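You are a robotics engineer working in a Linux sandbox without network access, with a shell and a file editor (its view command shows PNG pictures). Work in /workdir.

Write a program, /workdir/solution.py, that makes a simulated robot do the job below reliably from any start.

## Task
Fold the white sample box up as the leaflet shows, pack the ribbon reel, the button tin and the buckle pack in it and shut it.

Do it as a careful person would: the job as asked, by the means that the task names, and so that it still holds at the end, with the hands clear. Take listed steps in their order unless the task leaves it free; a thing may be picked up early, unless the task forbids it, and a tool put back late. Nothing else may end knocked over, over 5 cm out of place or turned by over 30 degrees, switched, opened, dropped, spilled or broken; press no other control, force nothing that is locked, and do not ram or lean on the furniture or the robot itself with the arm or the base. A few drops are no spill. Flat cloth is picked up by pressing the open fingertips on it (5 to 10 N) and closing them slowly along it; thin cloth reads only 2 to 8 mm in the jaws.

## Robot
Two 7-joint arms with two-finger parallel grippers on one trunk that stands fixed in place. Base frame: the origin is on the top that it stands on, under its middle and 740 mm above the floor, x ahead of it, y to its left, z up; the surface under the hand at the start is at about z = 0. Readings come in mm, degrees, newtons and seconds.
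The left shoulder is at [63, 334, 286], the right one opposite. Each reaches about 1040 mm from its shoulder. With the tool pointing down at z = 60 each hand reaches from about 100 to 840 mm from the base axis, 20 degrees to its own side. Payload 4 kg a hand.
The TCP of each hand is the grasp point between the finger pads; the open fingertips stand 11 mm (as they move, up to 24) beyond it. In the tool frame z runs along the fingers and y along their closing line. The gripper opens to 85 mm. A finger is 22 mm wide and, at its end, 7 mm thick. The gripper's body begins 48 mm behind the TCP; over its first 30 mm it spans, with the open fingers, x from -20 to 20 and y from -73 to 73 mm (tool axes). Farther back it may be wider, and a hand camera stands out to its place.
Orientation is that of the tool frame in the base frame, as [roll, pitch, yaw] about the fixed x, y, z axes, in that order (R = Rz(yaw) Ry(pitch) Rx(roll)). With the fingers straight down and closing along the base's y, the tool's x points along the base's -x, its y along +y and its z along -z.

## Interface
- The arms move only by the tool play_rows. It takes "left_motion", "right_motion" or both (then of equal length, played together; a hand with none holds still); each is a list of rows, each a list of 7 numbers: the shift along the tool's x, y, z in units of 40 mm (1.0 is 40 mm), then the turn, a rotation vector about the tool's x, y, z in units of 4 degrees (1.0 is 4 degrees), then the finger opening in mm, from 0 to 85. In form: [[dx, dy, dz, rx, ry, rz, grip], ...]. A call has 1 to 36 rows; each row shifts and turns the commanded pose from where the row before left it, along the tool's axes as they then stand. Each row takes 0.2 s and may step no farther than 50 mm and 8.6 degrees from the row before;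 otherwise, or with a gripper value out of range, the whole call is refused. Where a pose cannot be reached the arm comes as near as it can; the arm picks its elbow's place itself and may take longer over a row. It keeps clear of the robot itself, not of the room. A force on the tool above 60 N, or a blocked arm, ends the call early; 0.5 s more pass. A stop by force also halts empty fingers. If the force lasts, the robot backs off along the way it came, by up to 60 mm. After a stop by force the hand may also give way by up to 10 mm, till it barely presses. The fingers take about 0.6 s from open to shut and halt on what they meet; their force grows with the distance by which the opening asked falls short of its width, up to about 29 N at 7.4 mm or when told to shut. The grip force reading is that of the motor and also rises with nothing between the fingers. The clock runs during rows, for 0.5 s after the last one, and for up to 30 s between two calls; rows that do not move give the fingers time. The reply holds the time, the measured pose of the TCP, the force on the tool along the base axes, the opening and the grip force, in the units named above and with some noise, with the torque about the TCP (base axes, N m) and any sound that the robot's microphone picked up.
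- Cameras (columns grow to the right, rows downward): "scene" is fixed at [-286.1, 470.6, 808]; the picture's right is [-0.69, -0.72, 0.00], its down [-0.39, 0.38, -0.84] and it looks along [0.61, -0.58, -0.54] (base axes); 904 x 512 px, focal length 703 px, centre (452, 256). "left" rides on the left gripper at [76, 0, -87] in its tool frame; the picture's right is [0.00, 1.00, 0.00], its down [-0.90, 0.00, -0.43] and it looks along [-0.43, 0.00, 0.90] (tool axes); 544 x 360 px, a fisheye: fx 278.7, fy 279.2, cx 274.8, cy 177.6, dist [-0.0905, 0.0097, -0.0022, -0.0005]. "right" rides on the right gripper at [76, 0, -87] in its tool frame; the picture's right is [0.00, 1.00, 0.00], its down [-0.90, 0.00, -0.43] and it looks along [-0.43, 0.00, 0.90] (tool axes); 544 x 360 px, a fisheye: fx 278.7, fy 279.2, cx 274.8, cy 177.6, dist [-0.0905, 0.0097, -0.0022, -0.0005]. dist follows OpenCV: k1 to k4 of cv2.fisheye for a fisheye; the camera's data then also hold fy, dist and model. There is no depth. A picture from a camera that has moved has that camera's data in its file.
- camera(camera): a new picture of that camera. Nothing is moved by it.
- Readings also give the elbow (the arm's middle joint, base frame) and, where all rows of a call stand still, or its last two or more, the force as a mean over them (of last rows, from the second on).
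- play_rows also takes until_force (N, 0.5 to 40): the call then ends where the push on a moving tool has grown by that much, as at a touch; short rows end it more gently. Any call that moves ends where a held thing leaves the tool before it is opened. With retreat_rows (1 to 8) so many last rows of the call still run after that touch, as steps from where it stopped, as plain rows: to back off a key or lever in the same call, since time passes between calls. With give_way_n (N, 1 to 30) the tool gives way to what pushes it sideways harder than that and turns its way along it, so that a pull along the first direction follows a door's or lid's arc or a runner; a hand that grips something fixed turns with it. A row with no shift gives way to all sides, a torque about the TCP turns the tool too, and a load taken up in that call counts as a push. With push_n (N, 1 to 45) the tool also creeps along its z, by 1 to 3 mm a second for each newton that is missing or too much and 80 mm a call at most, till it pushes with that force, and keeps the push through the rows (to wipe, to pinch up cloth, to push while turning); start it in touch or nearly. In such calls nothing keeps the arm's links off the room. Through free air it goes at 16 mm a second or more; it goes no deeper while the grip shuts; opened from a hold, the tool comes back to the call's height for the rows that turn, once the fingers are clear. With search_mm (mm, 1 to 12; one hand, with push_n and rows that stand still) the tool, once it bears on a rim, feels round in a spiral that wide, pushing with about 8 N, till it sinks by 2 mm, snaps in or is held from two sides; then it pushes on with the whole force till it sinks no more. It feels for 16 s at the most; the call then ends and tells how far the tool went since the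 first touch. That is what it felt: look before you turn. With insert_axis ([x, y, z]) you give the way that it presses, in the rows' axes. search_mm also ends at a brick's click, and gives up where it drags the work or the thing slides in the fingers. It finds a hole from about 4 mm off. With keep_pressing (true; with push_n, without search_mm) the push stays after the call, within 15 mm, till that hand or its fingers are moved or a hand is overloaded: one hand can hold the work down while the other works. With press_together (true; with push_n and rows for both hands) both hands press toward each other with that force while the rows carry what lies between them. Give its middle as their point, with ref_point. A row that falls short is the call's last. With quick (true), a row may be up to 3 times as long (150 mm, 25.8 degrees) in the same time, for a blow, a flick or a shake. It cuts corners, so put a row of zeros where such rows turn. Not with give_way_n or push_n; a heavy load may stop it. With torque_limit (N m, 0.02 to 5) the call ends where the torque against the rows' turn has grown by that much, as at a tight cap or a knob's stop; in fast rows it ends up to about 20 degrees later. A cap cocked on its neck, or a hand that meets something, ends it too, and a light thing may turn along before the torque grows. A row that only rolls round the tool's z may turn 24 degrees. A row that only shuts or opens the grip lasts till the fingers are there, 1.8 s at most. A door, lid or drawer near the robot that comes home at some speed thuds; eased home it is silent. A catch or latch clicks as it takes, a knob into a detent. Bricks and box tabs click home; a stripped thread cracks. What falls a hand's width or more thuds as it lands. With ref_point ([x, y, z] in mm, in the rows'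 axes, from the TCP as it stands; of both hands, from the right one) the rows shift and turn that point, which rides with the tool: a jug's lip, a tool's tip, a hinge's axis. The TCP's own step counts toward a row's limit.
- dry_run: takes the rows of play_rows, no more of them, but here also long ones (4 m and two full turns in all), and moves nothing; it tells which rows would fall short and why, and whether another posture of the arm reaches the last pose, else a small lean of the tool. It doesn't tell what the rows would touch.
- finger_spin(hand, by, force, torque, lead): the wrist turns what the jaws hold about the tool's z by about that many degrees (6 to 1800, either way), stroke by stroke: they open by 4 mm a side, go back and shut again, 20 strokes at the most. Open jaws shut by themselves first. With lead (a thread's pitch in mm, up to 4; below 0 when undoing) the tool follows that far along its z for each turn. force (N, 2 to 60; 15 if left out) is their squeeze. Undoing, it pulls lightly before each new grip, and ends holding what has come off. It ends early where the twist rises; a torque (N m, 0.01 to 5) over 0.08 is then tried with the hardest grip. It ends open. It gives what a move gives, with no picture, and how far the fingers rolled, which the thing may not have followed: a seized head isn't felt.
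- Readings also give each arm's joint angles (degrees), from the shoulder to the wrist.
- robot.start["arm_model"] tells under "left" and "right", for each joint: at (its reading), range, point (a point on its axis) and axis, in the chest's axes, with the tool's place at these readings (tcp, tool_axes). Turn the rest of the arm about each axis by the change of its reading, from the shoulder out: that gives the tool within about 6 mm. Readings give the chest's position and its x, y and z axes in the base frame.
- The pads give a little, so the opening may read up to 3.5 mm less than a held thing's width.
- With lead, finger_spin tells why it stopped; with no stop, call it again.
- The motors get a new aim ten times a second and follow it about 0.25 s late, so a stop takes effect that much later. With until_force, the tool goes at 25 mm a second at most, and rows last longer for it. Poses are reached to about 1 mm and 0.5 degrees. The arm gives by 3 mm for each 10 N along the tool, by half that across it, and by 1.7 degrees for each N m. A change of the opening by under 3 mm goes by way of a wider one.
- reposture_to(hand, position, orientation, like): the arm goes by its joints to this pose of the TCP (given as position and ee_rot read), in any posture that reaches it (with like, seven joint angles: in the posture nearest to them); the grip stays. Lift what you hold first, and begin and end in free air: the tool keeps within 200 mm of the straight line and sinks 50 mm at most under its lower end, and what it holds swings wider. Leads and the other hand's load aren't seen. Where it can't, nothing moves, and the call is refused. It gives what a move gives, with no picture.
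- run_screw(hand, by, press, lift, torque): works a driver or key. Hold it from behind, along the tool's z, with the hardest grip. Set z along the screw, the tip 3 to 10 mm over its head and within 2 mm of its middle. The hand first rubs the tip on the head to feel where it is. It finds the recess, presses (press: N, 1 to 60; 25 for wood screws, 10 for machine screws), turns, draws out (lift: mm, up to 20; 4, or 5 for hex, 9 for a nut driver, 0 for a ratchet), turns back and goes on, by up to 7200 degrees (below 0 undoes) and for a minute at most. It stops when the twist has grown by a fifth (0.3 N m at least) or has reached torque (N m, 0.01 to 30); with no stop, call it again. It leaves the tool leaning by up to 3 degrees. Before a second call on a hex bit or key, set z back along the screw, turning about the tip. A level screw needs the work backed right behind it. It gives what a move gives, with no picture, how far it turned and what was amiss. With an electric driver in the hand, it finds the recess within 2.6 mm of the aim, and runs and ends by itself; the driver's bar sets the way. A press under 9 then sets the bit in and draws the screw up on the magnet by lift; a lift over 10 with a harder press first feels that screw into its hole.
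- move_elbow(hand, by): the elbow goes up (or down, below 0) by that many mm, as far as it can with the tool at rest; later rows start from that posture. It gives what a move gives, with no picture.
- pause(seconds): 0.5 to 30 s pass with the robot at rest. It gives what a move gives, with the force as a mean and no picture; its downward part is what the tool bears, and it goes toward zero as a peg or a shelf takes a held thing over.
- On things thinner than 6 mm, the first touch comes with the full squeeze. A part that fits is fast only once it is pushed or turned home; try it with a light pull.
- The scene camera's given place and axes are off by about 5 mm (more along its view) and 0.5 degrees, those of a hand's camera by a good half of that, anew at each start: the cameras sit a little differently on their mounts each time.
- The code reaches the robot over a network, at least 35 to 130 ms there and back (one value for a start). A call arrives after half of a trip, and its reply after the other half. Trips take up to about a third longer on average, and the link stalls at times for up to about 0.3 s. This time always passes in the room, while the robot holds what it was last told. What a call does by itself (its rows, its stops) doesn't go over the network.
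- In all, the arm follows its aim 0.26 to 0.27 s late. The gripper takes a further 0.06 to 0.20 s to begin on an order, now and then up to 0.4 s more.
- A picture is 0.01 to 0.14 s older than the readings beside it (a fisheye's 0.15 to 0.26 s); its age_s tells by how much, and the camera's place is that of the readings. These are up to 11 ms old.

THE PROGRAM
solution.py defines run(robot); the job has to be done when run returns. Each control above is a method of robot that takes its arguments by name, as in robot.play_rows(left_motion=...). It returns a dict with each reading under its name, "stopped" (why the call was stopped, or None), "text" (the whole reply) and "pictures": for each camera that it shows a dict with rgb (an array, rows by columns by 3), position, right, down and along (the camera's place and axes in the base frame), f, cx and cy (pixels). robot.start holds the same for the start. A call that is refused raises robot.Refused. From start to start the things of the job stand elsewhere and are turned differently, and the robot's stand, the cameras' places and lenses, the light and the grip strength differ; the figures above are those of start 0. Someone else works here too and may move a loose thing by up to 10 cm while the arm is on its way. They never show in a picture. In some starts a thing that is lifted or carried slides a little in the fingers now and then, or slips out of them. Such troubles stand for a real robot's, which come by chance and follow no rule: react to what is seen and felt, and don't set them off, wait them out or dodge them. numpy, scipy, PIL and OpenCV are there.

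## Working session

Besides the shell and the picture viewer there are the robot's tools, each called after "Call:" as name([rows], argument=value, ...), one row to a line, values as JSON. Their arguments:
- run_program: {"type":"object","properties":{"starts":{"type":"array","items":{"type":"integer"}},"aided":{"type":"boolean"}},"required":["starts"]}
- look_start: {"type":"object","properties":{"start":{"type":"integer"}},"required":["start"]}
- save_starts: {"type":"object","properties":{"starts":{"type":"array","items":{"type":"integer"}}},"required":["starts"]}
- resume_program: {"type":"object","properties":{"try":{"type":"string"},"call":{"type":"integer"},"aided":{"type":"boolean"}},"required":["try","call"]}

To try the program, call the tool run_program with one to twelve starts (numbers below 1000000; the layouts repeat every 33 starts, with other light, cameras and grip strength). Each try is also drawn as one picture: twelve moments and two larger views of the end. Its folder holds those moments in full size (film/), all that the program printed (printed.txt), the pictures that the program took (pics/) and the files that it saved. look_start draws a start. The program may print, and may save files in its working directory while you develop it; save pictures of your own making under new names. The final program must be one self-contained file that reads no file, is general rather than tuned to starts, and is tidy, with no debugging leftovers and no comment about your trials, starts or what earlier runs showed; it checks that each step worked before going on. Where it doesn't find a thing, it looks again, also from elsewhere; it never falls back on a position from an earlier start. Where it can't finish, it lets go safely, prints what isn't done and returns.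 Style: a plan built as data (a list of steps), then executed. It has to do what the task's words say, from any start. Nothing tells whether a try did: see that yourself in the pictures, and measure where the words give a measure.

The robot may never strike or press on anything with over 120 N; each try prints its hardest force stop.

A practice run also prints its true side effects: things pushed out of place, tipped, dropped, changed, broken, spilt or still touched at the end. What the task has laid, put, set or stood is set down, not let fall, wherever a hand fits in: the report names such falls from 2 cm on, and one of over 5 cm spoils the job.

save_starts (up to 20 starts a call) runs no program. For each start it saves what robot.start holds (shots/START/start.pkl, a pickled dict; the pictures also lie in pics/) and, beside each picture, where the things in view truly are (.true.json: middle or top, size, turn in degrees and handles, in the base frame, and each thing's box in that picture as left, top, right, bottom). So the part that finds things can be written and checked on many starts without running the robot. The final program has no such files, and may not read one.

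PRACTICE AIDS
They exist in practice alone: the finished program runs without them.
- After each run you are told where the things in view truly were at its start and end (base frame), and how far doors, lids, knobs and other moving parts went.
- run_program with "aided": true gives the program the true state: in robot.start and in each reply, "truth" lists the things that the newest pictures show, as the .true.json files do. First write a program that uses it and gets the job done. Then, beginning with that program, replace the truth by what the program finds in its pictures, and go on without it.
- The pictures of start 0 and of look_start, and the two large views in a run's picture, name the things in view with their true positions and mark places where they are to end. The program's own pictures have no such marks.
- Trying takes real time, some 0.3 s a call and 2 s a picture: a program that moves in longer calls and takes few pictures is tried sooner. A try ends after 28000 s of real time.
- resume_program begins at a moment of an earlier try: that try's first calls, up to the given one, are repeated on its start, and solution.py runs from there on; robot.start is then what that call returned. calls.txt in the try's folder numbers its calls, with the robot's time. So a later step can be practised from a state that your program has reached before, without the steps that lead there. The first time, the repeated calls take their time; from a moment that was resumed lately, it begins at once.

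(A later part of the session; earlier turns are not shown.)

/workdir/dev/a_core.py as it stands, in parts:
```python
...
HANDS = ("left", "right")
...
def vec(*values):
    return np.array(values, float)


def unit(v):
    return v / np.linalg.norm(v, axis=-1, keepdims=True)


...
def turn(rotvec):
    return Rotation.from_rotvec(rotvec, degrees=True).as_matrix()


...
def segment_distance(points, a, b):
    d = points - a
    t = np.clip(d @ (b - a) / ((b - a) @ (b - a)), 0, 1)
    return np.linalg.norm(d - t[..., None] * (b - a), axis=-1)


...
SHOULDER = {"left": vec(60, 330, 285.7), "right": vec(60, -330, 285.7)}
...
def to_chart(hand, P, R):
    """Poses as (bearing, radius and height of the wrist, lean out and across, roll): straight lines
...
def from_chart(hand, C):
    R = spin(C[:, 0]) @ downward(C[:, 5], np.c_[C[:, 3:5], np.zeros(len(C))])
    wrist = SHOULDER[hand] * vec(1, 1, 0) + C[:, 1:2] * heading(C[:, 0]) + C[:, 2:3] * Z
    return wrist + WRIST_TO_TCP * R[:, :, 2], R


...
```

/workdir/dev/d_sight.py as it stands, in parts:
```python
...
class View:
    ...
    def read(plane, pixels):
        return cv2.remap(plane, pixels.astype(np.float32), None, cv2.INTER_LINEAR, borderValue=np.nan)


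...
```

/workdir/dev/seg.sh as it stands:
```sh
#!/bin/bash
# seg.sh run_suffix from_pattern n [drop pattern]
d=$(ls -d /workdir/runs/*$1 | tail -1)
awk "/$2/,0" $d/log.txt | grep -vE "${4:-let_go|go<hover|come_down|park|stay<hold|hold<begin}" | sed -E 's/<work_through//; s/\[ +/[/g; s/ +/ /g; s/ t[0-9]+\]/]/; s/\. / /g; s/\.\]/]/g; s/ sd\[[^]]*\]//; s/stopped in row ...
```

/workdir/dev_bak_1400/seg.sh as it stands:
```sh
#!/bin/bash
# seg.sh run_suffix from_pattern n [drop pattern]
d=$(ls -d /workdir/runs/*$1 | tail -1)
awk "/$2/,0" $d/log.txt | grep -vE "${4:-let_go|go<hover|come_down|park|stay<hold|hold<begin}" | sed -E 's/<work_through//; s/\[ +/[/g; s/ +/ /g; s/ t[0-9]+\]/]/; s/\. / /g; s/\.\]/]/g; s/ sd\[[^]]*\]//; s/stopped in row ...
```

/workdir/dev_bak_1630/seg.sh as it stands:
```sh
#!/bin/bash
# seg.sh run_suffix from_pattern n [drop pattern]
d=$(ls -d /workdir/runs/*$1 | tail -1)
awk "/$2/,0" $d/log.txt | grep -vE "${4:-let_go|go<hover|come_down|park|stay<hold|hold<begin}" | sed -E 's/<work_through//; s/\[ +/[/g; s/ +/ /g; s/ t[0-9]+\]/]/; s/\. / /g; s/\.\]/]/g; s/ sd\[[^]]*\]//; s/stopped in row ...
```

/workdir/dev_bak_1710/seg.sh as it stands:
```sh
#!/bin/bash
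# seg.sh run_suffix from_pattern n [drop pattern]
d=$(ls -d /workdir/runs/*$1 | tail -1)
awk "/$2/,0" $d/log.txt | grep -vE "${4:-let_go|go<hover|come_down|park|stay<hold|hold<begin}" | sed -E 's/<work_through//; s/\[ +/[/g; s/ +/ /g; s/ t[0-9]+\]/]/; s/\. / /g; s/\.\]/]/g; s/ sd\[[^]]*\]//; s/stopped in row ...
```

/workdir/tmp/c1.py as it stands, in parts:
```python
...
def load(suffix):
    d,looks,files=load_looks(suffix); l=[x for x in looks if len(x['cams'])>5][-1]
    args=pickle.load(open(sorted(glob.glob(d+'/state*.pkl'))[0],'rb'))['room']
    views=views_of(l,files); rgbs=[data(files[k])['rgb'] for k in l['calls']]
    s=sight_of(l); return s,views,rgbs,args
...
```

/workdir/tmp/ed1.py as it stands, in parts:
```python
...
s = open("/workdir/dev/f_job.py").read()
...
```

```bash
cd /workdir; for s in 46 52; do echo "#### $s"; grep -E "^==|^!!|TEXT|STOP" runs/080_start$s/log.txt | cut -c1-260 | head -30; done
```

```text
#### 46
  [9 t18] look_round<survey R[ 440.5 -331.   439.2] F[ 0.   0.4 -0.7] g85 E7/257 J[131 -42  68  73  45 117 176] TEXT  6: joint 6, 7 at its end (1 is at the shoulder); short by 1.0 mm and 6.0 degrees) | 
  [11 t19] look_round<survey R[ 439.8 -330.2  439.6] F[-0.3  0.1 -0.8] g85 E7/258 J[131 -42  67  74  45 117 176] TEXT  1: joint 6, 7 at its end (1 is at the shoulder); short by 1.0 mm and 8.0 degrees) | 
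  [13 t20] look_round<survey R[ 439.8 -330.6  438.4] F[-0.6 -0.5 -0.1] g85 E7/258 J[131 -42  67  74  45 117 176] TEXT  1: joint 6, 7 at its end (1 is at the shoulder); short by 0.0 mm and 8.0 degrees) | 
== fold: left side at call 15, box [216.6 141.9  11.4]
  [26 t37] travel<go R[ 127.1 -498.1  431.9] F[ 0.1 -0.2 -0.3] g60 E150/274 J[133 -44  65  75  46 118 176] H39 TEXT  1: joint 6, 7 at its end (1 is at the shoulder); short by 8.0 mm and 4.0 degrees) | 
!! fold: Trouble the right hand was stopped on its way
  [32 t44] travel<park R[  64.5 -214.4  399.7] F[ 0.6 -0.8 -0.7] g60 E10/285 J[176 -45  67  82  46 112 175] TEXT  7: joint 1, 7 at its end (1 is at the shoulder); short by 24.0 mm and 4.0 degrees) | 
  [33 t44] travel<park R[  53.9 -203.9  382.3] F[ 0.3 -0.4  0.1] g61 E10/287 J[175 -45  68  86  44 108 175] TEXT  1: joint 1, 7 at its end (1 is at the shoulder); short by 23.0 mm and 3.0 degrees) | 
== fold: left side at call 37, box [216.2 142.6  11.3]
  [47 t58] travel<go R[ -12.3 -221.7  283.5] F[ 0.2 -0.1  0. ] g60 E6/368 J[175 -54  62 110  47  99 175] H39 TEXT  3: joint 1, 7 at its end (1 is at the shoulder); short by 8.0 mm and 4.0 degrees) | 
!! fold: Trouble the right hand was stopped on its way
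  [53 t63] travel<park R[ -11.5 -217.7  291.7] F[-0.1 -0.7  0.5] g60 E4/360 J[176 -53  62 108  46 100 175] TEXT  1: joint 1, 7 at its end (1 is at the shoulder); short by 34.0 mm and 2.0 degrees) | 
  [54 t64] travel<park R[ -10.9 -214.5  292.8] F[-0.5 -0.   0.4] g60 E4/355 J[175 -52  63 108  46  99 175] TEXT  1: joint 1, 7 at its end (1 is at the shoulder); short by 45.0 mm and 4.0 degrees) | 
== fold: left side at call 58, box [216.4 143.   11.3]
  [69 t78] travel<go R[ -13.8 -228.   367.9] F[ 0.1  0.6 -0.1] g60 E114/345 J[176 -49  56  97  42 110 175] H39 TEXT  3: joint 1, 7 at its end (1 is at the shoulder); short by 12.0 mm and 7.0 degrees) | 
!! fold: Trouble the right hand was stopped on its way
  [75 t85] travel<park R[ -13.  -225.5  368.1] F[-0.6  0.1  0.1] g60 E11/346 J[175 -49  55  97  42 110 175] TEXT  1: joint 1, 7 at its end (1 is at the shoulder); short by 41.0 mm and 2.0 degrees) | 
  [76 t86] travel<park R[ -11.6 -218.4  360.3] F[-0.1  0.5  0. ] g60 E11/340 J[176 -48  58  98  42 108 175] TEXT  1: joint 1, 7 at its end (1 is at the shoulder); short by 35.0 mm and 1.0 degrees) | 
== fold: left side at call 80, box [216.4 143.1  11.3]
  [91 t99] travel<go R[ -49.5 -204.2  384. ] F[ 0.2 -0.2 -0.2] g60 E18/292 J[176 -41  59  95  36 105 176] H38 TEXT  1: joint 1, 7 at its end (1 is at the shoulder); short by 7.0 mm and 4.0 degrees) | 
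!! fold: Trouble the right hand was stopped on its way
  [97 t104] travel<park R[ -45.2 -199.8  375.1] F[ 1.1 -0.1  0.4] g60 E8/295 J[176 -41  60  96  37 104 175] TEXT  1: joint 1, 7 at its end (1 is at the shoulder); short by 34.0 mm and 1.0 degrees) | 
  [98 t105] travel<park R[ -43.3 -198.8  375.9] F[-0.5  0.8  0. ] g60 E6/293 J[176 -42  60  96  37 104 175] TEXT  1: joint 1, 7 at its end (1 is at the shoulder); short by 43.0 mm and 2.0 degrees) | 
  [99 t106] travel<park R[ -47.1 -199.1  375.2] F[-0.3  0.2  0.2] g60 E6/294 J[176 -41  60  97  36 103 175] TEXT  1: joint 1, 7 at its end (1 is at the shoulder); short by 33.0 mm and 7.0 degrees) | 
== fold: left side at call 103, box [216.8 143.4  11.4]
  [113 t120] travel<go R[ -13.6 -226.4  370.1] F[ 1.2 -0.1  0.3] g60 E6/341 J[176 -48  56  96  42 110 175] H38 TEXT  3: joint 1, 7 at its end (1 is at the shoulder); short by 14.0 mm and 7.0 degrees) | 
!! fold: Trouble the right hand was stopped on its way
  [119 t126] travel<park R[ -12.6 -223.4  370.2] F[ 0.5 -0.2  0.2] g60 E6/342 J[175 -49  56  96  42 110 175] TEXT  1: joint 1, 7 at its end (1 is at the shoulder); short by 42.0 mm and 2.0 degrees) | 
  [120 t126] travel<park R[ -11.9 -217.   362.6] F[ 0.8 -0.3 -0.3] g60 E6/333 J[175 -48  58  97  42 108 175] TEXT  1: joint 1, 7 at its end (1 is at the shoulder); short by 34.0 mm and 1.0 degrees) | 
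  [121 t127] travel<park R[   5.  -212.3  370.1] F[ 0.5 -0.6 -0.3] g60 E6/324 J[176 -47  60  94  43 108 175] TEXT  1: joint 1, 7 at its end (1 is at the shoulder); short by 22.0 mm and 4.0 degrees) | 
#### 52
== fold: left side at call 15, box [264.1 143.3 354.9]
  [30 t47] travel<go R[ 104.6 -169.7  282.5] F[-0.3  0.4  0.2] g60 E72/210 J[175 -38  96  94  40  85 -94] H38 TEXT row 1: joint 1 at its end (1 is at the shoulder); short by 9.0 mm and 3.0 degrees) | 
!! fold: Trouble the right hand was stopped on its way
== fold: left side at call 39, box [264.1 143.5 355. ]
  [51 t67] travel<go R[  47.3 -166.1  291.1] F[ 0.  -0.4  0.1] g60 E50/208 J[ 175  -35   91   98   36   83 -162] H36 TEXT row 2: joint 1 at its end (1 is at the shoulder); short by 7.0 mm and 4.0 degrees) | 
!! fold: Trouble the right hand was stopped on its way
== fold: left side at call 60, box [264.3 144.1 354.9]
  [71 t86] travel<go R[  48.  -165.1  289.2] F[-0.2  0.3  0. ] g60 E30/208 J[ 175  -35   91   98   36   83 -162] H39 TEXT row 2: joint 1 at its end (1 is at the shoulder); short by 6.0 mm and 4.0 degrees) | 
!! fold: Trouble the right hand was stopped on its way
== fold: left side at call 80, box [264.2 144.3 354.9]
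  [92 t106] travel<go R[  46.4 -165.3  287.5] F[0.4 0.1 0.7] g60 E20/180 J[ 175  -31   96   99   32   79 -157] H36 TEXT row 2: joint 1 at its end (1 is at the shoulder); short by 5.0 mm and 3.0 degrees) | 
!! fold: Trouble the right hand was stopped on its way
== fold: left side at call 101, box [264.3 145.  354.9]
  [114 t126] travel<go R[  47.2 -166.1  287.8] F[0.8 0.3 0. ] g60 E52/194 J[ 175  -33   94   98   34   81 -159] H37 TEXT row 2: joint 1 at its end (1 is at the shoulder); short by 5.0 mm and 3.0 degrees) | 
!! fold: Trouble the right hand was stopped on its way
== fold: left side at call 123, box [264.4 145.1 354.9]
  [138 t152] travel<go R[  42.8 -164.3  365.4] F[-0.4 -0.5  0.1] g60 E56/163 J[ 175  -27   93   86   27   91 -150] H38 TEXT row 3: joint 1 at its end (1 is at the shoulder); short by 12.0 mm and 6.0 degrees) | 
!! fold: Trouble the right hand was stopped on its way
```

```bash
cd /workdir; head -50 runs/080_start46/log.txt | cut -c1-260; echo; head -50 runs/080_start52/log.txt | cut -c1-260
```

```text
  [1 t4] look_round<survey L[394.1 148.5 440.9] F[0.2 0.9 0.1] g85 E43/248 |  box[216. 144.  11.]
  [2 t6] look_round<survey R[ 439.5 -333.7  439.9] F[-0.2  0.1  0.3] g85 E40/194 J[125 -33  80  73  34 109 146] | 
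  [3 t7] look_round<survey L[393.5 147.6 441.1] F[-0.2 -0.2  0.4] g85 E38/195 | 
  [5 t11] look_round<survey L[394.3 148.2 440.6] F[-0.5  0.1  0.6] g85 E22/195 | 
  [7 t15] look_round<survey L[393.8 148.3 440.4] F[0.2 0.5 0.5] g85 E8/195 | 
  [9 t18] look_round<survey R[ 440.5 -331.   439.2] F[ 0.   0.4 -0.7] g85 E7/257 J[131 -42  68  73  45 117 176] TEXT  6: joint 6, 7 at its end (1 is at the shoulder); short by 1.0 mm and 6.0 degrees) | 
  [11 t19] look_round<survey R[ 439.8 -330.2  439.6] F[-0.3  0.1 -0.8] g85 E7/258 J[131 -42  67  74  45 117 176] TEXT  1: joint 6, 7 at its end (1 is at the shoulder); short by 1.0 mm and 8.0 degrees) | 
  [13 t20] look_round<survey R[ 439.8 -330.6  438.4] F[-0.6 -0.5 -0.1] g85 E7/258 J[131 -42  67  74  45 117 176] TEXT  1: joint 6, 7 at its end (1 is at the shoulder); short by 0.0 mm and 8.0 degrees) | 
  fit@15 share 0.87 n1122 moved[ 2.6 -2.1  0.4] sd[0.3 0.6 0.2] ERR[ 0.6 -2.1  0.4] 
  find ribbon reel@15 [ 236. -159.    0.] score 0.80 true [237.0, -158.0, 19.0] yaw 86.0 tilt 0
  find button tin@15 [ 159. -159.    0.] score 0.53 true [152.0, -152.0, 18.0] yaw 86.0 tilt 0
  find buckle pack@15 [  53. -147.   84.] score 0.59 true [55.0, -145.0, 18.0] yaw 86.0 tilt 0
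== fold: left side at call 15, box [216.6 141.9  11.4]
  [16 t27] travel<go L[ 60.6  32.6 121.8] F[ 0.8 -0.4  0. ] g0 E148/259 J[-42  34 -49 136 -19  32 -13] | 
  [17 t29] raise_elbow<travel E65/261 | 
  fit@20 share 0.99 n381 moved[-0.   0.4 -0. ] sd[0.4 0.6 0.2] ERR[ 0.5 -1.7  0.3] 
  [21 t31] move<come_down L[65.  31.5 61.6] F[-0.1  0.  -0.3] g0 E93/260 | 
  [22 t32] move<reach L[53.2 11.8 42. ] F[-0.6  0.5  0.4] g0 E129/257 | 
  [23 t33] touch<come_down L[52.9 13.3 28.4] F[ 0.2 -0.   0.3] g0 E144/257 touch | 
  [24 t34] stay<hold L[52.9 13.6 26.5] F[ 1.6  1.  27.2] g0 E151/257 H35 | 
  [25 t35] hold<begin L[53.  13.7 26.4] F[ 0.7  1.2 38.9] g0 E150/257 H39 | 
  [26 t37] travel<go R[ 127.1 -498.1  431.9] F[ 0.1 -0.2 -0.3] g60 E150/274 J[133 -44  65  75  46 118 176] H39 TEXT  1: joint 6, 7 at its end (1 is at the shoulder); short by 8.0 mm and 4.0 degrees) | 
!! fold: Trouble the right hand was stopped on its way
  [27 t37] release<start_afresh R[ 127.1 -498.1  431.9] F[-0.2 -0.4 -0.2] g60 E150/274 J[133 -44  65  75  46 118 176] H40 | 
  [28 t38] let_go<release L[55.3 13.9 50.4] F[-0.   0.5 -0.2] g0 E117/276 | 
  [29 t39] let_go<release L[64.9 36.7 63.8] F[-0.3  0.3  0.5] g0 E96/276 | 
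  [30 t41] travel<park L[208.9  16.4 300.3] F[ 0.2 -0.7  0.1] g0 E7/276 | 
  [32 t44] travel<park R[  64.5 -214.4  399.7] F[ 0.6 -0.8 -0.7] g60 E10/285 J[176 -45  67  82  46 112 175] TEXT  7: joint 1, 7 at its end (1 is at the shoulder); short by 24.0 mm and 4.0 degrees) | 
  [33 t44] travel<park R[  53.9 -203.9  382.3] F[ 0.3 -0.4  0.1] g61 E10/287 J[175 -45  68  86  44 108 175] TEXT  1: joint 1, 7 at its end (1 is at the shoulder); short by 23.0 mm and 3.0 degrees) | 
  [34 t46] travel<park R[ -12.9 -246.8  299.9] F[0.8 0.6 0.6] g60 E10/337 J[166 -48  62 110  41  96 165] | 
  [35 t47] raise_elbow<travel E10/287 J[161 -41  66 110  37  90 173] | 
  fit@37 share 0.93 n437 moved[-0.3  0.3  0. ] sd[0.4 0.5 0.1] ERR[ 0.2 -1.4  0.3] 
== fold: left side at call 37, box [216.2 142.6  11.3]
  [38 t50] travel<go L[ 71.6   1.8 127.1] F[ 0.5 -0.8  0.2] g0 E3/287 | 
  fit@41 share 0.93 n340 moved[ 0.1  0.2 -0.1] sd[0.4 0.4 0.1] ERR[ 0.4 -1.2  0.3] 
  [42 t52] move<come_down L[70.7 -0.8 64.4] F[ 0.5 -0.7 -0.3] g0 E2/287 | 
  [43 t53] move<reach L[55.3 -0.9 41.3] F[-0.4 -0.3 -1.6] g0 E4/287 | 
  [44 t54] touch<come_down L[55.8 -0.5 29.1] F[ 1.2 -0.2  2.1] g0 E6/287 touch | 
  [45 t56] stay<hold L[55.9 -0.6 28.5] F[-0.9  2.5 29. ] g0 E8/288 H39 | 
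  [46 t57] hold<begin L[55.7 -0.4 28.5] F[-0.5 -0.  38.5] g0 E6/288 H38 | 
  [47 t58] travel<go R[ -12.3 -221.7  283.5] F[ 0.2 -0.1  0. ] g60 E6/368 J[175 -54  62 110  47  99 175] H39 TEXT  3: joint 1, 7 at its end (1 is at the shoulder); short by 8.0 mm and 4.0 degrees) | 
!! fold: Trouble the right hand was stopped on its way
  [48 t59] release<start_afresh R[ -12.2 -221.9  283.6] F[ 0.3 -0.  -0.1] g60 E6/365 J[175 -54  62 110  46  99 175] H39 | 
  [49 t59] let_go<release L[54.8  1.  52.9] F[-0.2  1.1 -0.7] g0 E4/365 | 
  [50 t60] let_go<release L[74.4 -0.8 71.3] F[ 0.2  0.5 -0.4] g0 E2/365 | 
  [51 t62] travel<park L[140.4  58.2 299.9] F[ 0.8 -0.5 -1. ] g0 E6/365 J[ 29   0  10 108   0  72 -44] | 
  [53 t63] travel<park R[ -11.5 -217.7  291.7] F[-0.1 -0.7  0.5] g60 E4/360 J[176 -53  62 108  46 100 175] TEXT  1: joint 1, 7 at its end (1 is at the shoulder); short by 34.0 mm and 2.0 degrees) | 
  [54 t64] travel<park R[ -10.9 -214.5  292.8] F[-0.5 -0.   0.4] g60 E4/355 J[175 -52  63 108  46  99 175] TEXT  1: joint 1, 7 at its end (1 is at the shoulder); short by 45.0 mm and 4.0 degrees) | 
  [55 t65] travel<park R[ -11.2 -246.1  388.6] F[-0.3 -0.4 -0.1] g60 E4/309 J[167 -43  57  95  37 108 170] | 
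  [56 t66] raise_elbow<travel E4/281 J[163 -39  60  95  34 104 175] | 

  [1 t4] look_round<survey L[367.2 108.9 441.2] F[-0.1  0.7  1.7] g85 E30/235 |  box[265. 145.  -5.]
  [2 t5] look_round<survey R[ 438.2 -283.8  439.9] F[-0.2  0.4 -0.3] g86 E27/183 J[133 -31  83  73  32 108 141] | 
  [3 t7] look_round<survey L[369.3 108.3 440.8] F[-0.3  0.4  0.3] g85 E28/183 | 
  [5 t11] look_round<survey L[368.6 109.1 440.4] F[-0.1  0.4 -0.5] g85 E12/183 | 
  [7 t15] look_round<survey L[368.3 107.8 440.7] F[0.  1.6 0.2] g85 E2/183 | 
  [9 t17] look_round<survey R[ 437.2 -284.5  441.2] F[-0.7 -0.3 -0.5] g86 E2/120 J[132 -22  99  73  22 103  99] | 
  [11 t22] look_round<survey R[ 436.4 -284.1  440.2] F[-0.3 -0.7 -0.8] g86 J[144 -12 128  73  10 100  -7] | 
  [13 t26] look_round<survey R[ 437.  -284.4  439.8] F[-0.4  1.   0.2] g86 J[ 150  -11  136   73    8   99 -125] | 
  fit@15 share 0.94 n1044 moved[ 0.1 -0.7 -0.1] sd[0.3 0.4 0.2] ERR[-0.9 -1.7 -0.1] 
  find ribbon reel@15 [  48. -149.    0.] score 0.69 true [53.0, -144.0, 19.0] yaw -110.0 tilt 0
  find button tin@15 [ 127. -179.    0.] score 0.43 true [133.0, -173.0, 18.0] yaw -110.0 tilt 0
  find buckle pack@15 [ 224. -209.   70.] score 0.63 true [226.0, -206.0, 18.0] yaw -110.0 tilt 0
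== fold: left side at call 15, box [264.1 143.3 354.9]
  [16 t32] travel<go L[ 59.4  23.3 122.9] F[-0.7  0.7 -0.5] g0 E79/35 | 
  [17 t34] raise_elbow<travel E45/35 | 
  [18 t34] move<reach L[ 57.7  21.9 127.5] F[-0.  -0.6 -0.3] g0 | 
  fit@21 share 0.95 n443 moved[-0.2  0.4 -0. ] sd[0.4 0.5 0.2] ERR[-1.1 -1.3 -0.1] 
  [22 t36] move<come_down L[55.7 22.8 67.1] F[ 0.1  0.4 -0.6] g0 | 
  [23 t37] move<reach L[51.6  7.3 42.7] F[-0.5  0.2  0.4] g0 E65/35 | 
  [24 t38] move<reach L[50.8  7.9 42.9] F[ 0.1  0.1 -0.8] g0 E61/35 | 
  [25 t40] touch<come_down L[50.1  8.4 28.7] F[0.6 1.3 1.4] g0 E68/35 touch | 
  [26 t41] stay<hold L[49.6  8.5 27.4] F[-2.6  2.2 27.8] g0 E71/35 H38 | 
  [27 t42] hold<begin L[49.5  8.6 27.4] F[-0.9  0.2 38.3] g0 E72/35 H38 | 
  [28 t45] travel<go R[ 115.3 -181.3  293.1] F[ 0.6 -0.1  0.4] g60 E72/144 J[176 -29 108  92  29  80 -87] H39 | 
  [29 t46] raise_elbow<travel E72/144 J[175 -28 108  92  29  80 -87] H38 | 
  [30 t47] travel<go R[ 104.6 -169.7  282.5] F[-0.3  0.4  0.2] g60 E72/210 J[175 -38  96  94  40  85 -94] H38 TEXT row 1: joint 1 at its end (1 is at the shoulder); short by 9.0 mm and 3.0 degrees) | 
!! fold: Trouble the right hand was stopped on its way
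  [31 t47] release<start_afresh R[ 104.8 -169.8  282.7] F[-0.2  0.2  0. ] g60 E72/205 J[175 -38  96  94  40  85 -94] H38 | 
  [32 t48] let_go<release L[48.7  9.7 51. ] F[0.2 0.5 0.1] g0 E61/207 | 
  [33 t49] let_go<release L[57.2 23.9 69. ] F[-0.6  0.2 -0.3] g0 E55/208 | 
  [34 t51] travel<park L[151.   71.3 299.9] F[ 1.1 -1.  -0.1] g0 E8/208 | 
  [36 t54] travel<park R[  56.5 -177.7  300.6] F[-0.5  0.1  0.1] g60 E7/110 J[ 176  -21  109   97   20   77 -155] | 
  [37 t55] raise_elbow<travel E7/112 J[ 176  -21  109   97   20   77 -155] | 
  fit@39 share 0.96 n518 moved[ 0.1 -0.2  0.1] sd[0.4 0.4 0.1] ERR[-0.9 -1.5  0. ] 
== fold: left side at call 39, box [264.1 143.5 355. ]
  [40 t58] travel<go L[ 60.5  35.3 121.6] F[-0.8  0.1  0.5] g0 E62/112 | 
  [41 t59] raise_elbow<travel E26/115 | 
  [42 t60] move<reach L[ 64.7  32.7 122.7] F[-0.   0.3 -0.5] g0 E28/115 | 
  fit@45 share 0.96 n401 moved[-0.   0.3 -0. ] sd[0.4 0.5 0.1] ERR[-0.9 -1.2 -0. ] 
  [46 t62] move<come_down L[63.3 32.8 61.8] F[-0.6  0.4 -0.5] g0 E33/111 | 
  [47 t63] move<reach L[51.9 11.5 42.3] F[-0.6  0.  -1.6] g0 E41/113 | 
  [48 t64] touch<come_down L[53.  11.4 28.6] F[1.4 0.9 0.3] g0 E41/113 touch | 
  [49 t66] stay<hold L[53.2 11.8 26.7] F[-1.2  2.5 26.1] g0 E47/113 H37 | 
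  [50 t66] hold<begin L[53.1 12.  26.7] F[-0.1 -0.7 36.5] g0 E50/113 H36 | 
  [51 t67] travel<go R[  47.3 -166.1  291.1] F[ 0.  -0.4  0.1] g60 E50/208 J[ 175  -35   91   98   36   83 -162] H36 TEXT row 2: joint 1 at its end (1 is at the shoulder); short by 7.0 mm and 4.0 degrees) | 
!! fold: Trouble the right hand was stopped on its way
  [52 t68] release<start_afresh R[  47.3 -166.1  291.2] F[ 0.1 -0.3 -0. ] g60 E50/208 J[ 175  -34   91   98   35   83 -162] H36 | 
  [53 t69] let_go<release L[53.7 12.6 49.6] F[ 0.2 -0.2 -0.3] g0 E42/208 | 
  [54 t70] let_go<release L[66.8 35.6 63.3] F[-0.   0.2 -0.2] g0 E34/207 | 
  [55 t72] travel<park L[154.4 134.5 301.5] F[ 0.8 -0.8  0.5] g0 E7/206 | 
```

```bash
cd /workdir; ls shots | tr '\n' ' '; python3 - <<'E'
import pickle,glob,numpy as np
np.set_printoptions(precision=0,suppress=True,linewidth=200)
for d in sorted(glob.glob('shots/*'),key=lambda s:int(s.split('/')[1]) if s.split('/')[1].isdigit() else -1):
    try: s=pickle.load(open(d+'/start.pkl','rb'))
    except Exception as e: continue
    print(d.split('/')[1], np.array(s['left_position']), np.array(s['left_joint angles']), np.array(s['right_position']), np.array(s['right_joint angles']))
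for h in ('left','right'):
    m=s['arm_model'][h]
    print(h, m if not isinstance(m,dict) else {k:(v if k!='joints' else [(j['range'],j['axis']) for j in v]) for k,v in m.items()})
E
```

```text
0 1 10 11 12 13 14 15 16 17 18 19 2 20 21 22 23 24 25 26 27 28 29 3 30 31 32 33 34 35 36 4 41 5 6 7 9 0 [542. -44. 316.] [ 36.  45.  -5.  37.   4.  98. 141.] [ 422. -499.  311.] [  12.   16.   48.   92.  -12.   77. -142.]
1 [543.  -1. 289.] [ 29.  41. -13.  51.   8.  89. 141.] [ 413. -592.  274.] [ -24.   20.   18.   89.   -6.   72. -137.]
2 [447. 108. 328.] [ 12.  21. -27.  79.   9.  82. 142.] [ 449. -306.  327.] [-48.  34. -87.  89.  34.  89. 141.]
3 [394. 488. 288.] [   4.   10.   35.  100.   -6.   71. -147.] [375.  31. 262.] [ 48.  25.  -2.  82.   1.  72. 131.]
4 [469. 581. 317.] [ -11.   25.   34.   75.  -14.   83. -136.] [375.  31. 240.] [ 47.  26.  -2.  85.   1.  69. 130.]
5 [409. 631. 332.] [ -25.   21.   24.   77.   -8.   84. -132.] [375.  28. 326.] [ 52.  23.   6.  74.  -2.  83. 134.]
6 [394. 528. 343.] [ -10.   11.   26.   89.   -5.   82. -144.] [376.  11. 308.] [ 47.  22.   0.  79.   0.  79. 133.]
7 [427. 459. 300.] [  19.   15.   50.   96.  -12.   75. -147.] [374.  44. 233.] [ 46.  28.  -6.  84.   3.  68. 127.]
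9 [425. 177. 324.] [  2.  14. -26.  89.   6.  79. 151.] [ 432. -156.  259.] [ -3.  21. -39.  95.  14.  69. 141.]
10 [384. 568. 321.] [ -21.   13.   20.   90.   -5.   78. -139.] [376.  21. 330.] [ 49.  22.   2.  74.  -1.  84. 133.]
11 [442. 126. 256.] [  7.  23. -30.  91.  12.  69. 141.] [ 430. -164.  334.] [ -8.  18. -44.  85.  13.  82. 143.]
12 [382. 497. 337.] [   0.    8.   32.   94.   -4.   80. -147.] [376.  11. 305.] [ 47.  22.   0.  80.   0.  79. 133.]
13 [439. 138. 339.] [ -3.  21. -43.  81.  14.  84. 140.] [ 375. -267.  329.] [120. -32.  74. 102.  31.  88. 130.]
14 [376. -19. 265.] [ 43.  24.  -7.  83.   3.  72. 130.] [  62. -677.  322.] [-80.   5.  11.  98.  -1.  76. -89.]
15 [437. 624. 308.] [ -24.   24.   21.   77.   -9.   81. -134.] [376.  12. 294.] [ 47.  22.   0.  81.   0.  77. 133.]
16 [486. 244. 250.] [-18.  26. -44.  91.  19.  70. 151.] [ 431. -161.  298.] [ -8.  20. -45.  90.  14.  76. 142.]
17 [542. -42. 286.] [ 34.  45. -11.  44.   8.  92. 139.] [  65. -802.  308.] [-74.  24.  25.  78. -10.  80. -82.]
18 [497. 220. 276.] [-12.  26. -41.  85.  17.  75. 150.] [ 443. -124.  282.] [  4.  22. -36.  88.  14.  74. 139.]
19 [451.  91. 278.] [ 13.  24. -28.  84.  12.  75. 138.] [ 469. -416.  241.] [  30.   26.   61.   98.  -25.   70. -143.]
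20 [375. 573. 322.] [ -24.   12.   18.   90.   -4.   78. -138.] [376.   2. 248.] [ 45.  23.  -1.  88.   1.  68. 133.]
21 [543.  -1. 338.] [ 31.  41.  -9.  41.   6.  98. 143.] [ 433. -615.  302.] [ -22.   23.   25.   80.  -10.   79. -134.]
22 [452. 602. 239.] [ -23.   26.   18.   86.   -8.   69. -138.] [374.  38. 308.] [ 49.  24.  -0.  75.   0.  81. 130.]
23 [376.  -0. 265.] [ 32.  24. -20.  86.   8.  72. 126.] [ 392. -427.  341.] [  53.   20.   95.   97.  -20.   85. -136.]
24 [424. 622. 288.] [ -30.   22.   13.   82.   -5.   76. -136.] [376.  -0. 248.] [ 46.  23.   0.  88.  -0.  68. 134.]
25 [542. -31. 327.] [ 34.  44.  -7.  37.   5.  99. 141.] [ 405. -469.  339.] [  26.   12.   60.   93.  -10.   82. -145.]
26 [495. 567. 237.] [ -10.   30.   30.   83.  -15.   71. -138.] [376.  21. 283.] [ 48.  24.  -0.  81.   0.  75. 132.]
27 [543. -30. 308.] [ 38.  43.   3.  42.  -2.  95. 144.] [ 476. -518.  263.] [  -0.   24.   36.   88.  -15.   73. -142.]
28 [376. -20. 265.] [ 32.  26. -24.  83.  11.  73. 123.] [ 428. -458.  339.] [  29.   16.   64.   90.  -15.   83. -144.]
29 [375. -34. 273.] [ 51.  25.   3.  80.  -2.  74. 132.] [ 407. -437.  332.] [  46.   21.   88.   96.  -21.   84. -136.]
30 [446. 110. 259.] [  8.  24. -32.  89.  13.  71. 138.] [ 461. -288.  320.] [-42.  35. -83.  87.  34.  88. 140.]
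31 [448. 576. 328.] [ -10.   22.   34.   78.  -12.   84. -136.] [371.  63. 290.] [ 52.  27.   1.  74.  -0.  79. 129.]
32 [541. -48. 297.] [ 37.  45.  -3.  40.   2.  94. 141.] [ 423. -622.  263.] [ -29.   24.   14.   85.   -6.   72. -136.]
33 [543. -18. 315.] [ 33.  42.  -6.  43.   4.  95. 142.] [ 298. -455.  259.] [ -29.   -2.   -1.  118.    0.   64. -152.]
34 [373. -48. 269.] [ 57.  26.  10.  79.  -5.  75. 134.] [ 415. -445.  307.] [  27.   13.   57.   97.  -11.   76. -149.]
35 [453.  77. 316.] [ 38.  22.   9.  78.  -3.  81. 150.] [ 445. -312.  318.] [-49.  36. -89.  91.  36.  89. 139.]
36 [441. 566. 296.] [ -10.   21.   31.   85.  -11.   77. -138.] [374.  36. 302.] [ 49.  24.   0.  76.  -0.  79. 131.]
41 [360. 532. 340.] [  -9.    7.   29.   94.   -4.   80. -142.] [369.  74. 320.] [ 54.  28.   3.  68.  -1.  85. 129.]
left {'at': [-9.31, 7.05, 28.79, 93.62, -3.46, 80.19, -141.46], 'range': [[-175.0, 175.0], [-126.0, 126.0], [-175.0, 175.0], [2.0, 145.0], [-175.0, 175.0], [-117.0, 117.0], [-175.0, 175.0]], 'point': [[60.0, 330.0, -128.3], [59.1, 335.3, 0.0], [83.6, 345.8, 208.8], [113.0, 344.9, 417.2], [277.6, 467.8, 381.4], [359.4, 532.7, 363.4], [359.6, 532.5, 195.9]], 'axis': [[0.0, 0.0, -1.0], [-0.1618, 0.9868, 0.0], [0.1211, 0.0199, 0.9924], [-0.6135, 0.7875, 0.0591], [0.7711, 0.6135, -0.1701], [-0.6227, 0.7825, -0.0004], [0.0004, -0.0002, -1.0]], 'slides': [False, False, False, False, False, False, False], 'tcp': [359.7, 532.5, 53.9], 'tool_axes': [[-1.0, 0.0006, -0.0004], [0.0006, 1.0, -0.0002], [0.0004, -0.0002, -1.0]]}
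right {'at': [54.23, 27.65, 3.05, 67.55, -1.42, 84.83, 128.58], 'range': [[-175.0, 175.0], [-126.0, 126.0], [-175.0, 175.0], [2.0, 145.0], [-175.0, 175.0], [-117.0, 117.0], [-175.0, 175.0]], 'point': [[60.0, -330.0, -128.3], [64.4, -333.1, 0.0], [126.6, -257.6, 186.4], [178.7, -174.4, 372.6], [303.2, -8.2, 353.6], [368.9, 74.3, 344.1], [368.7, 74.4, 176.6]], 'axis': [[0.0, 0.0, 1.0], [-0.8114, 0.5845, 0.0], [-0.2713, -0.3766, -0.8858], [-0.7827, 0.6219, -0.0247], [-0.6213, -0.7784, 0.0901], [-0.7816, 0.6238, 0.0], [-0.0001, -0.0001, 1.0]], 'slides': [False, False, False, False, False, False, False], 'tcp': [368.8, 74.5, 34.6], 'tool_axes': [[-1.0, 0.0002, -0.0001], [0.0002, 1.0, 0.0001], [0.0001, 0.0001, -1.0]]}
```

```bash
cd /workdir; cat > tmp/rp.py <<'E'
import pickle,glob,numpy as np
exec(open('dev/a_core.py').read())
from scipy.optimize import least_squares
np.set_printoptions(precision=0,suppress=True,linewidth=200)
def fk(m,q):
    R=np.eye(3);t=np.zeros(3)
    for at,pt,ax,a in zip(m['at'],m['point'],m['axis'],q):
        Ri=turn(unit(np.array(ax))*(a-at)); pt=np.array(pt)
        t=t+R@(pt-Ri@pt); R=R@Ri
    return R@np.array(m['tcp'])+t+vec(0,0,285.7), R@np.array(m['tool_axes']).T
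def ik(m,p,R,q0,w=0.02):
    def f(q):
        pp,RR=fk(m,q); return np.r_[pp-p,5*Rotation.from_matrix(R.T@RR).as_rotvec(degrees=True),w*(q-q0)]
    return least_squares(f,q0).x
for n in (2,13,19,23,25,28,29,30,11,16,7,33,17):
    s=pickle.load(open(f'shots/{n}/start.pkl','rb'))
    for hand in HANDS:
        m=s['arm_model'][hand]; q=np.array(s[hand+'_joint angles'])
        if abs(q[2])<40: continue
        p=np.array(s[hand+'_position']); R=Rotation.from_euler('xyz',s[hand+'_ee_rot'],degrees=True).as_matrix()
        here=to_chart(hand,p[None],R[None])[0]; side=(-1,1)[hand=='right']
        p1=p.copy(); p1[2]=max(p[2],380); q1=ik(m,p1,R,q)
        goal=vec(here[0],380,750,0,0,120*side*np.sign(q[6])); P,RR=from_chart(hand,goal[None])
        q2=ik(m,P[0],RR[0],vec(side*here[0],10,0,70,0,100,side*goal[5]))
        path=np.array([fk(m,q1+(q2-q1)*t)[0] for t in np.linspace(0,1,21)])
        print(n,hand,q1,q2,'dev',segment_distance(path,p1,P[0]).max().round(),'rad',np.hypot(*(path-SHOULDER[hand])[:,:2].T).max().round(),'from',here[1].round(),'zmin',path[:,2].min().round())
E
python3 tmp/rp.py
```

```text
2 right [-46.  32. -88.  80.  33.  98. 143.] [  3.  10.   0.  71.  -0.  99. 120.] dev 18.0 rad 390.0 from 390.0 zmin 364.0
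13 left [ -2.  20. -43.  74.  14.  91. 141.] [ 27.  10.   0.  71.  -0.  99. 120.] dev 3.0 rad 425.0 from 425.0 zmin 380.0
13 right [120. -30.  71.  94.  28.  96. 132.] [ 11.  10.   0.  71.  -0.  99. 120.] dev 84.0 rad 380.0 from 321.0 zmin 380.0
19 right [  31.   21.   64.   78.  -19.   93. -149.] [ -12.   10.    0.   71.   -0.   99. -120.] dev 7.0 rad 418.0 from 418.0 zmin 380.0
23 right [  54.   19.   96.   90.  -19.   92. -138.] [ -17.   10.    0.   71.   -0.   99. -120.] dev 20.0 rad 380.0 from 346.0 zmin 373.0
25 right [  26.   11.   60.   86.   -9.   89. -146.] [ -22.   10.    0.   71.   -0.   99. -120.] dev 4.0 rad 381.0 from 372.0 zmin 380.0
28 right [  28.   15.   65.   83.  -14.   90. -145.] [ -19.   10.    0.   71.   -0.   99. -120.] dev 1.0 rad 390.0 from 390.0 zmin 380.0
29 right [  47.   20.   89.   88.  -20.   92. -138.] [ -17.   10.    0.   71.   -0.   99. -120.] dev 12.0 rad 381.0 from 363.0 zmin 374.0
30 right [-41.  32. -84.  78.  32.  97. 142.] [  6.  10.   0.  71.  -0.  99. 120.] dev 18.0 rad 403.0 from 403.0 zmin 366.0
11 right [ -8.  17. -45.  78.  12.  90. 144.] [ 24.  10.   0.  71.  -0.  99. 120.] dev 2.0 rad 405.0 from 405.0 zmin 380.0
16 left [-17.  22. -45.  72.  15.  92. 155.] [ 11.  10.   0.  71.  -0.  99. 120.] dev 5.0 rad 435.0 from 435.0 zmin 380.0
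16 right [ -7.  18. -45.  77.  13.  90. 143.] [ 24.  10.   0.  71.  -0.  99. 120.] dev 2.0 rad 407.0 from 407.0 zmin 380.0
7 left [  20.   13.   51.   83.  -10.   89. -149.] [ -20.   10.    0.   71.   -0.   99. -120.] dev 2.0 rad 389.0 from 389.0 zmin 380.0
```

```bash
cd /workdir; grep -E "^==|^!!" runs/080_start47/log.txt | cut -c1-200; D='let_go|stay<hold|hold<begin|reach<|<reach|search|likeliest|fit@'; W=170 dev/seg.sh 080_start47 "call 349" 40 "$D"
```

```text
== fold: right side at call 15, box [  40.1 -162.6    5. ]
== slide left [96.5  0.  52. ] [  39.5 -163.2    5.4]->[ 159.5 -143.2  -24.6] (7)
== fold: left side at call 72, box [ 161.4 -143.8  -24.1]
== tuck in: right back ear at call 107, box [ 162.5 -143.9  -23.7]
== slide left [ 96.5 -45.   52. ] [ 160.2 -143.8  -24. ]->[200.2 236.2 -14. ] (21)
== tuck in: right front ear at call 151, box [200.4 235.9 -13.9]
== tuck in: left front ear at call 177, box [199.3 234.3 -13.9]
== slide right [96.5  0.  52. ] [201.1 233.7 -14.3]->[181.1  73.7  15.7] (16)
== tuck in: left back ear at call 214, box [180.9  74.2  15.4]
== curl: front at call 236, box [180.6  74.4  15.6]
== lock: front at call 294, box [180.4  78.1  15.8]
== slide left [  0.  -83.2  52. ] [180.4  77.5  15.7]->[140.4 117.5  70.7] (12)
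== fold: flap at call 334, box [140.2 115.9  70.5]
!! fold: Trouble there is no free path for the left hand
== fold: flap at call 358, box [141.6 116.3  71.1]
!! fold: Trouble there is no free path for the left hand
== fold: left wing at call 376, box [140.4 112.4  71.1]
!! fold: Trouble there is no free path for the left hand
== fold: flap at call 394, box [141.8 114.9  71.3]
!! fold: Trouble there is no free path for the left hand
== fold: flap at call 413, box [142.5 109.2  71.2]
!! fold: Trouble there is no free path for the left hand
== fold: flap at call 433, box [143.1 111.3  71.6]
!! fold: Trouble there is no free path for the left hand
== fold: flap at call 454, box [143.6 111.   71.4]
!! fold: Trouble there is no free path for the left hand
```

```bash
cd /workdir; D='let_go|stay<hold|hold<begin|search|likeliest|fit@'; W=190 dev/seg.sh 080_start47 "== slide left \[  0" 44 "$D"; ls runs/080_start47/*.pkl | tr '\n' ' '
```

```text
== slide left [0 -83.2 52 ] [180.4 77.5 15.7]->[140.4 117.5 70.7] (12)
 [317] travel<park R[-125.5 -103.3 189.3] F[0.4 -0.6 -0.6] g0 | 
 [318] travel<park R[-210.7 -189 174.6] F[-0.4 -0.1 -0.4] g0 | 
 [319] travel<park R[-374.5 -79.1 280 ] F[0.5 -0.4 0 ] g0 | 
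 [320] travel<park R[-395.5 -112 299.5] F[0.6 0.4 0.2] g0 J[123 1 -17 107 0 72 10] | 
 [321] travel<go L[0.2 -83.1 197.7] F[0 0 0.3] g30 | 
 [325] move<reach L[-0.7 -82 106.7] F[0.5 -0.8 0.2] g30 | 
 [326] slide<next_step L[0.6 -83.4 51.6] F[-0.7 -0.5 0.3] g30 | 
 [327] close<slide L[0.5 -83.5 51.8] F[-0.1 0 -0 ] g10 | 
 [328] slide<next_step L[31 -42.4 52.4] F[0 -0.6 1.1] g10 | box[161 102 46]
 [329] slide<next_step L[29.9 -50 51.7] F[-0.1 -0.1 0.4] g10 E75/9 | box[139 116 70]
 [330] set_gap<slide L[0 -83.2 51.6] F[-0.1 -0.2 0.2] g30 E76/9 | 
 [331] slide<next_step L[1.2 -84 111.7] F[-0.2 -0.4 0.2] g30 E74/9 | 
== fold: flap at call 334, box [140.2 115.9 70.5]
 [335] travel<park L[123.1 -189.1 412.9] F[-0.4 0.2 0.6] g30 J[89 0 60 87 2 90 -118] | 
 [336] travel<park L[121.2 -147.2 391.3] F[-0.1 -0.5 0.1] g30 J[90 -6 55 94 5 89 -126] | 
 [337] travel<go R[-344.2 119.6 246.7] F[-0.3 -0.5 0 ] g0 | 
 [338] travel<go R[-272.6 -146.8 160.4] F[0 -0.3 0.4] g0 | 
 [339] travel<go R[-0.5 143.2 126.3] F[0.5 -0.1 -0.7] g0 E39/73 | 
 [340] raise_elbow<travel E39/45 | 
 [344] move<come_down R[0 145.4 66.4] F[0.1 0 0.7] g0 | 
 [345] move<reach R[1 159.9 43.2] F[0.1 -0.2 0.1] g0 | 
 [346] move<reach R[-0.4 160.1 41.9] F[0.4 0.4 -0.2] g0 | 
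 [347] touch<come_down R[-0.1 161.5 29.4] F[0.1 0.1 0.2] g0 touch | 
!! fold: Trouble there is no free path for the left hand
 [350] release<start_afresh L[121.1 -148 391.4] F[0.1 -0.2 -0.1] g30 J[90 -6 55 94 5 89 -126] H36 | 
 [353] travel<park L[43.1 -147.4 397.6] F[0.6 -0.4 -0.2] g30 J[98 -5 55 93 0 87 -57] | 
 [354] travel<park L[69.7 -134.9 389.7] F[-0.9 0.1 -0.2] g30 J[98 -6 54 94 4 89 -50] | 
 [356] travel<park R[-146.2 -75 388.8] F[-0.5 -0.5 0.5] g0 J[113 -4 40 94 3 88 -138] | 
== fold: flap at call 358, box [141.6 116.3 71.1]
 [359] travel<go R[-1.1 144.2 125.2] F[1 -0.1 -0.4] g0 E33/63 | 
 [360] raise_elbow<travel E33/39 | 
 [364] move<come_down R[-1.1 143.5 65.4] F[-0.3 -0.1 0.4] g0 | 
 [365] move<reach R[0.7 160.8 42.3] F[-0.6 -1.5 -0.1] g0 | 
 [366] touch<come_down R[0.7 160.4 29.1] F[-0.8 -1.3 1.4] g0 touch | 
!! fold: Trouble there is no free path for the left hand
 [369] release<start_afresh L[69.4 -133.2 389.7] F[-0 -0.2 0.1] g30 J[98 -6 54 94 4 89 -50] H37 | 
 [372] travel<park L[119.9 -147.2 391.2] F[-0.7 0.1 0.7] g30 J[94 -6 58 94 6 89 -52] | 
 [374] travel<park R[-152.4 -124.5 300.7] F[0.3 -0.5 0.5] g0 J[100 -2 40 109 1 72 -136] | 
== fold: left wing at call 376, box [140.4 112.4 71.1]
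 [377] travel<go R[-1.4 134 118.4] F[-0.1 -0.3 -0.7] g0 | 
 [378] move<reach R[-0.2 133 121.7] F[-0.8 -0.4 0.3] g0 | 
 [382] move<come_down R[-0.1 132.5 61.1] F[-0.6 0.1 -1 ] g0 | 
 [383] move<reach R[-1 156.2 40.8] F[-1 0.3 -0.1] g0 | 
runs/080_start47/looks.pkl runs/080_start47/state0015.pkl runs/080_start47/state0057.pkl runs/080_start47/state0107.pkl runs/080_start47/state0133.pkl runs/080_start47/state0177.pkl runs/080_start47/state0192.pkl runs/080_start47/state0236.pkl runs/080_start47/state0294.pkl runs/080_start47/state0314.pkl runs/080_start47/state0358.pkl runs/080_start47/state0376.pkl runs/080_start47/state0394.pkl runs/080_start47/state0413.pkl runs/080_start47/state0433.pkl runs/080_start47/state0454.pkl 
```

```bash
cd /workdir; grep -E "^==|^!!" runs/080_start56/log.txt | cut -c1-150; D='let_go|go<hover|stay<hold|hold<begin|reach<|<reach|raise_el|park|release|search|likeliest|fit@'; W=170 dev/seg.sh 080_start56 "== lock" 32 "$D"; grep -nE " (front|top|inner)=" runs/080_start56/log.txt | tail -8 | cut -c1-220
```

```text
== fold: left side at call 15, box [242.2 107.5  16.3]
== slide right [-96.5 -45.   52. ] [243.8 108.6  16.1]->[243.8 208.6 -13.9] (7)
== fold: right side at call 69, box [245.9 212.  -13.9]
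== tuck in: left front ear at call 107, box [244.4 212.9 -14.5]
== tuck in: right front ear at call 119, box [245.7 213.3 -14. ]
== tuck in: right back ear at call 132, box [245.6 212.9 -13.9]
== slide right [96.5  0.  52. ] [246.2 213.1 -13.8]->[ 266.2  293.1 -158.8] (30) left [-96.5   0.   52. ] [ 266.2  293.1 -158.8]->[ 286.2  373.1 -193.
== tuck in: left back ear at call 200, box [ 287.3  377.6 -193.5]
== curl: front at call 223, box [ 287.7  378.  -193.5]
== lock: front at call 267, box [ 288.2  377.7 -193.8]
== fold: flap at call 296, box [ 287.7  381.5 -193.5]
== fold: right wing at call 336, box [ 289.6  375.4 -194.2]
== fold: left wing at call 361, box [ 288.3  375.2 -193.7]
== slide left [-96.5   0.   52. ] [ 289.5  374.2 -194.1]->[ 289.5  134.2 -154.1] (13)
== swing up: back at call 421, box [ 288.1  130.8 -153.5]
!! swing_up: Trouble the card is not felt where it should be
== swing up: back at call 440, box [ 291.3  133.1 -154.2]
== pack: ribbon reel at call 466, box [ 287.7  133.2 -153.4]
!! pack: Trouble the box is not to be seen as it should be
== pack: ribbon reel at call 509, box [ 289.1  135.4 -153.7]
!! pack: Trouble the box is not to be seen as it should be
== pack: ribbon reel at call 555, box [ 289.   134.9 -153.7]
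== pack: button tin at call 576, box [ 288.9  133.6 -153.9]
!! pack: Trouble the button tin is not in the fingers
== pack: button tin at call 600, box [ 289.   135.5 -153.2]
== pack: buckle pack at call 620, box [ 289.5  134.5 -153.3]
== shut: lid at call 644, box [ 285.6  132.4 -152.9]
!! shut: Trouble the box is not to be seen as it should be
== shut: lid at call 659, box [ 287.5  132.9 -153. ]
!! shut: Trouble the lid catches on something
== slide left [-96.5   0.   52. ] [ 265.1  179.8 -162. ]->[ 285.1  299.8 -197. ] (8)
== shut: lid at call 706, box [ 285.   298.5 -196.8]
!! shut: Trouble the card is not felt where it should be
== shut: lid at call 720, box [ 285.2  297.6 -197.1]
!! shut: Trouble the box has slipped from under the holding hand
== slide left [-96.5   0.   52. ] [ 289.   395.1 -181.3]->[ 289.   315.1 -166.3] (5)
== shut: lid at call 762, box [ 291.7  304.9 -167.7]
!! shut: Trouble the card is not felt where it should be
== shut: lid at call 777, box [ 291.3  303.7 -167.8]
!! shut: Trouble the card is not felt where it should be
== lock: front at call 267, box [288.2 377.7 -193.8]
 [268] travel<go L[0.8 -178.8 221 ] F[-0.2 -0.4 -0.2] g50 H38 | 
 [273] move<begin L[-0 -176.7 131.8] F[0 0.3 -0.5] g50 E68/7 H38 | 
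 [274] lock L[-1.6 -77.2 34.4] F[1.2 1.9 1.2] g37 H38 STOP row 13 (left hand): the held thing left the tool | rfe=90 top=96 inner=50 front=88 rs=90 lfe=90
 [275] lock L[-1.1 -74.3 26.1] F[-1.2 -1.6 1.2] g38 H37 | 
 [276] lock L[-0.7 -81.5 27.1] F[-2.6 2.8 6.3] g23 H37 | top=88 inner=76
 [277] close<lock L[-0.7 -81.7 27.2] F[-2.9 3 5.9] g23 H38 | 
 [278] lock L[-0.4 -88.1 27.7] F[-1.5 1.2 5.3] g11 H37 | top=70 inner=109
 [279] set_gap<lock L[-0.5 -88.3 28.1] F[0.1 -0.3 -0 ] g30 H38 | 
 [280] lock L[1.7 -90.4 76.3] F[0.8 0.7 0.1] g30 H37 | 
 [281] move<lock L[-0.9 -78.5 87.6] F[-0.2 -0.1 0.4] g0 H37 | 
 [282] touch<lock L[-1.5 -78.6 78 ] F[0.8 -0 0.9] g0 H37 touch | 
 [283] stay<lock L[-1.5 -77.4 74 ] F[2.1 4.3 18.4] g0 H38 | 
 [284] lock L[-1 -79.5 87 ] F[0 -0.1 0.3] g0 H38 | 
 [285] move<lock L[-44.5 -81.7 86.5] F[-0.9 0 0.3] g0 H37 | 
 [286] touch<lock L[-46.5 -79.5 78.2] F[-1 0.6 0.9] g0 H37 touch | 
 [287] stay<lock L[-46.4 -77.2 74.2] F[2.2 3.7 17.9] g0 H37 | 
 [288] lock L[-48 -79.5 87.5] F[0.2 1.1 0.3] g0 H37 | 
 [289] move<lock L[49.4 -78.4 87.4] F[0.8 0.1 0 ] g0 H38 | 
 [290] touch<lock L[48.1 -78.5 76.9] F[-0.1 -0 0.2] g0 H38 touch | 
 [291] stay<lock L[48.5 -77.4 74 ] F[1.6 4.6 19.3] g0 H38 | 
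 [292] lock L[48.7 -77.4 86.6] F[-0.2 0.4 -0.5] g0 H37 | 
 [293] lock L[49.4 -76.3 126.9] F[-0.4 0.1 0 ] g0 H36 | 
 favours 0.70
== fold: flap at call 296, box [287.7 381.5 -193.5]
 [300] travel<go L[-68.3 204.4 127.9] F[0.2 0.1 -1 ] g0 E87/6 | 
 [305] move<come_down L[-67.4 207 65.5] F[-0.6 1.6 -0.4] g0 E82/6 | 
 [307] touch<come_down L[-53.5 215.7 28.8] F[-0.4 0.2 1.2] g0 E86/6 touch | 
 [310] travel<go R[62.2 346 227.8] F[0.3 1 0.5] g60 E90/11 H39 | 
 [311] travel<go R[46.1 330.9 155.5] F[-1.1 0.2 -0.3] g60 E90/54 H39 | 
 [312] travel<go R[39.5 326.2 135.9] F[-0.2 -0 -0.4] g60 E90/66 H38 | 
 [318] move<begin R[41.2 326 44.6] F[-0.2 0 0.2] g60 E90/36 H39 | inner=107
736:  [677 t1062] shut<work_through R[ 45.1 100.6 107.7] F[ 0.5  3.1 -0.4] g0 E60/129 H20 touch | rfe=95 top=54 inner=70 rs=91 lfe=95 back=90 lid=4 box[ 290.  126. -154.] tilt11
739:  [679 t1064] let_go<release L[-44.4 -94.7 105.6] F[ 0.4  0.7 -0.3] g0 E58/132 | rfe=87 inner=64 front=43 lfe=87 back=74 lid=3 box[ 274.  161. -161.]
909:  [730 t1154] touch<come_down L[ 34.2 -98.8  74. ] F[ 0.1 -0.5  0.2] g0 touch | top=57 front=42
910:  [731 t1155] stay<hold L[  34.2 -102.5   70.1] F[ 1.6 -4.5 12.7] g0 H15 | top=67 inner=58 front=35
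911:  [732 t1156] hold<begin L[  35.2 -102.2   64. ] F[ 0.7 -1.6  4.5] g0 H4 | inner=61 front=24 lfe=84 box[279. 278. 164.]
912:  [733 t1158] travel<go R[-56.5 335.4 239.6] F[1.  0.1 0.3] g0 H2 | top=74 inner=81 front=10 lfe=88 box[278. 275. 164.]
923:  [740 t1170] move<shut R[-52.9 112.2  53.4] F[0.2 0.6 0.1] g0 E18/61 H0 | rfe=82 top=55 inner=65 front=22 rs=88 lfe=82 ls=89 back=63 lbe=88 lid=3 box[284. 332. 173.]
925:  [741 t1171] release<start_afresh R[-52.1 112.1 110.6] F[0.9 0.1 0.3] g0 H-1 | front=27 box[288. 355. 178.]
```

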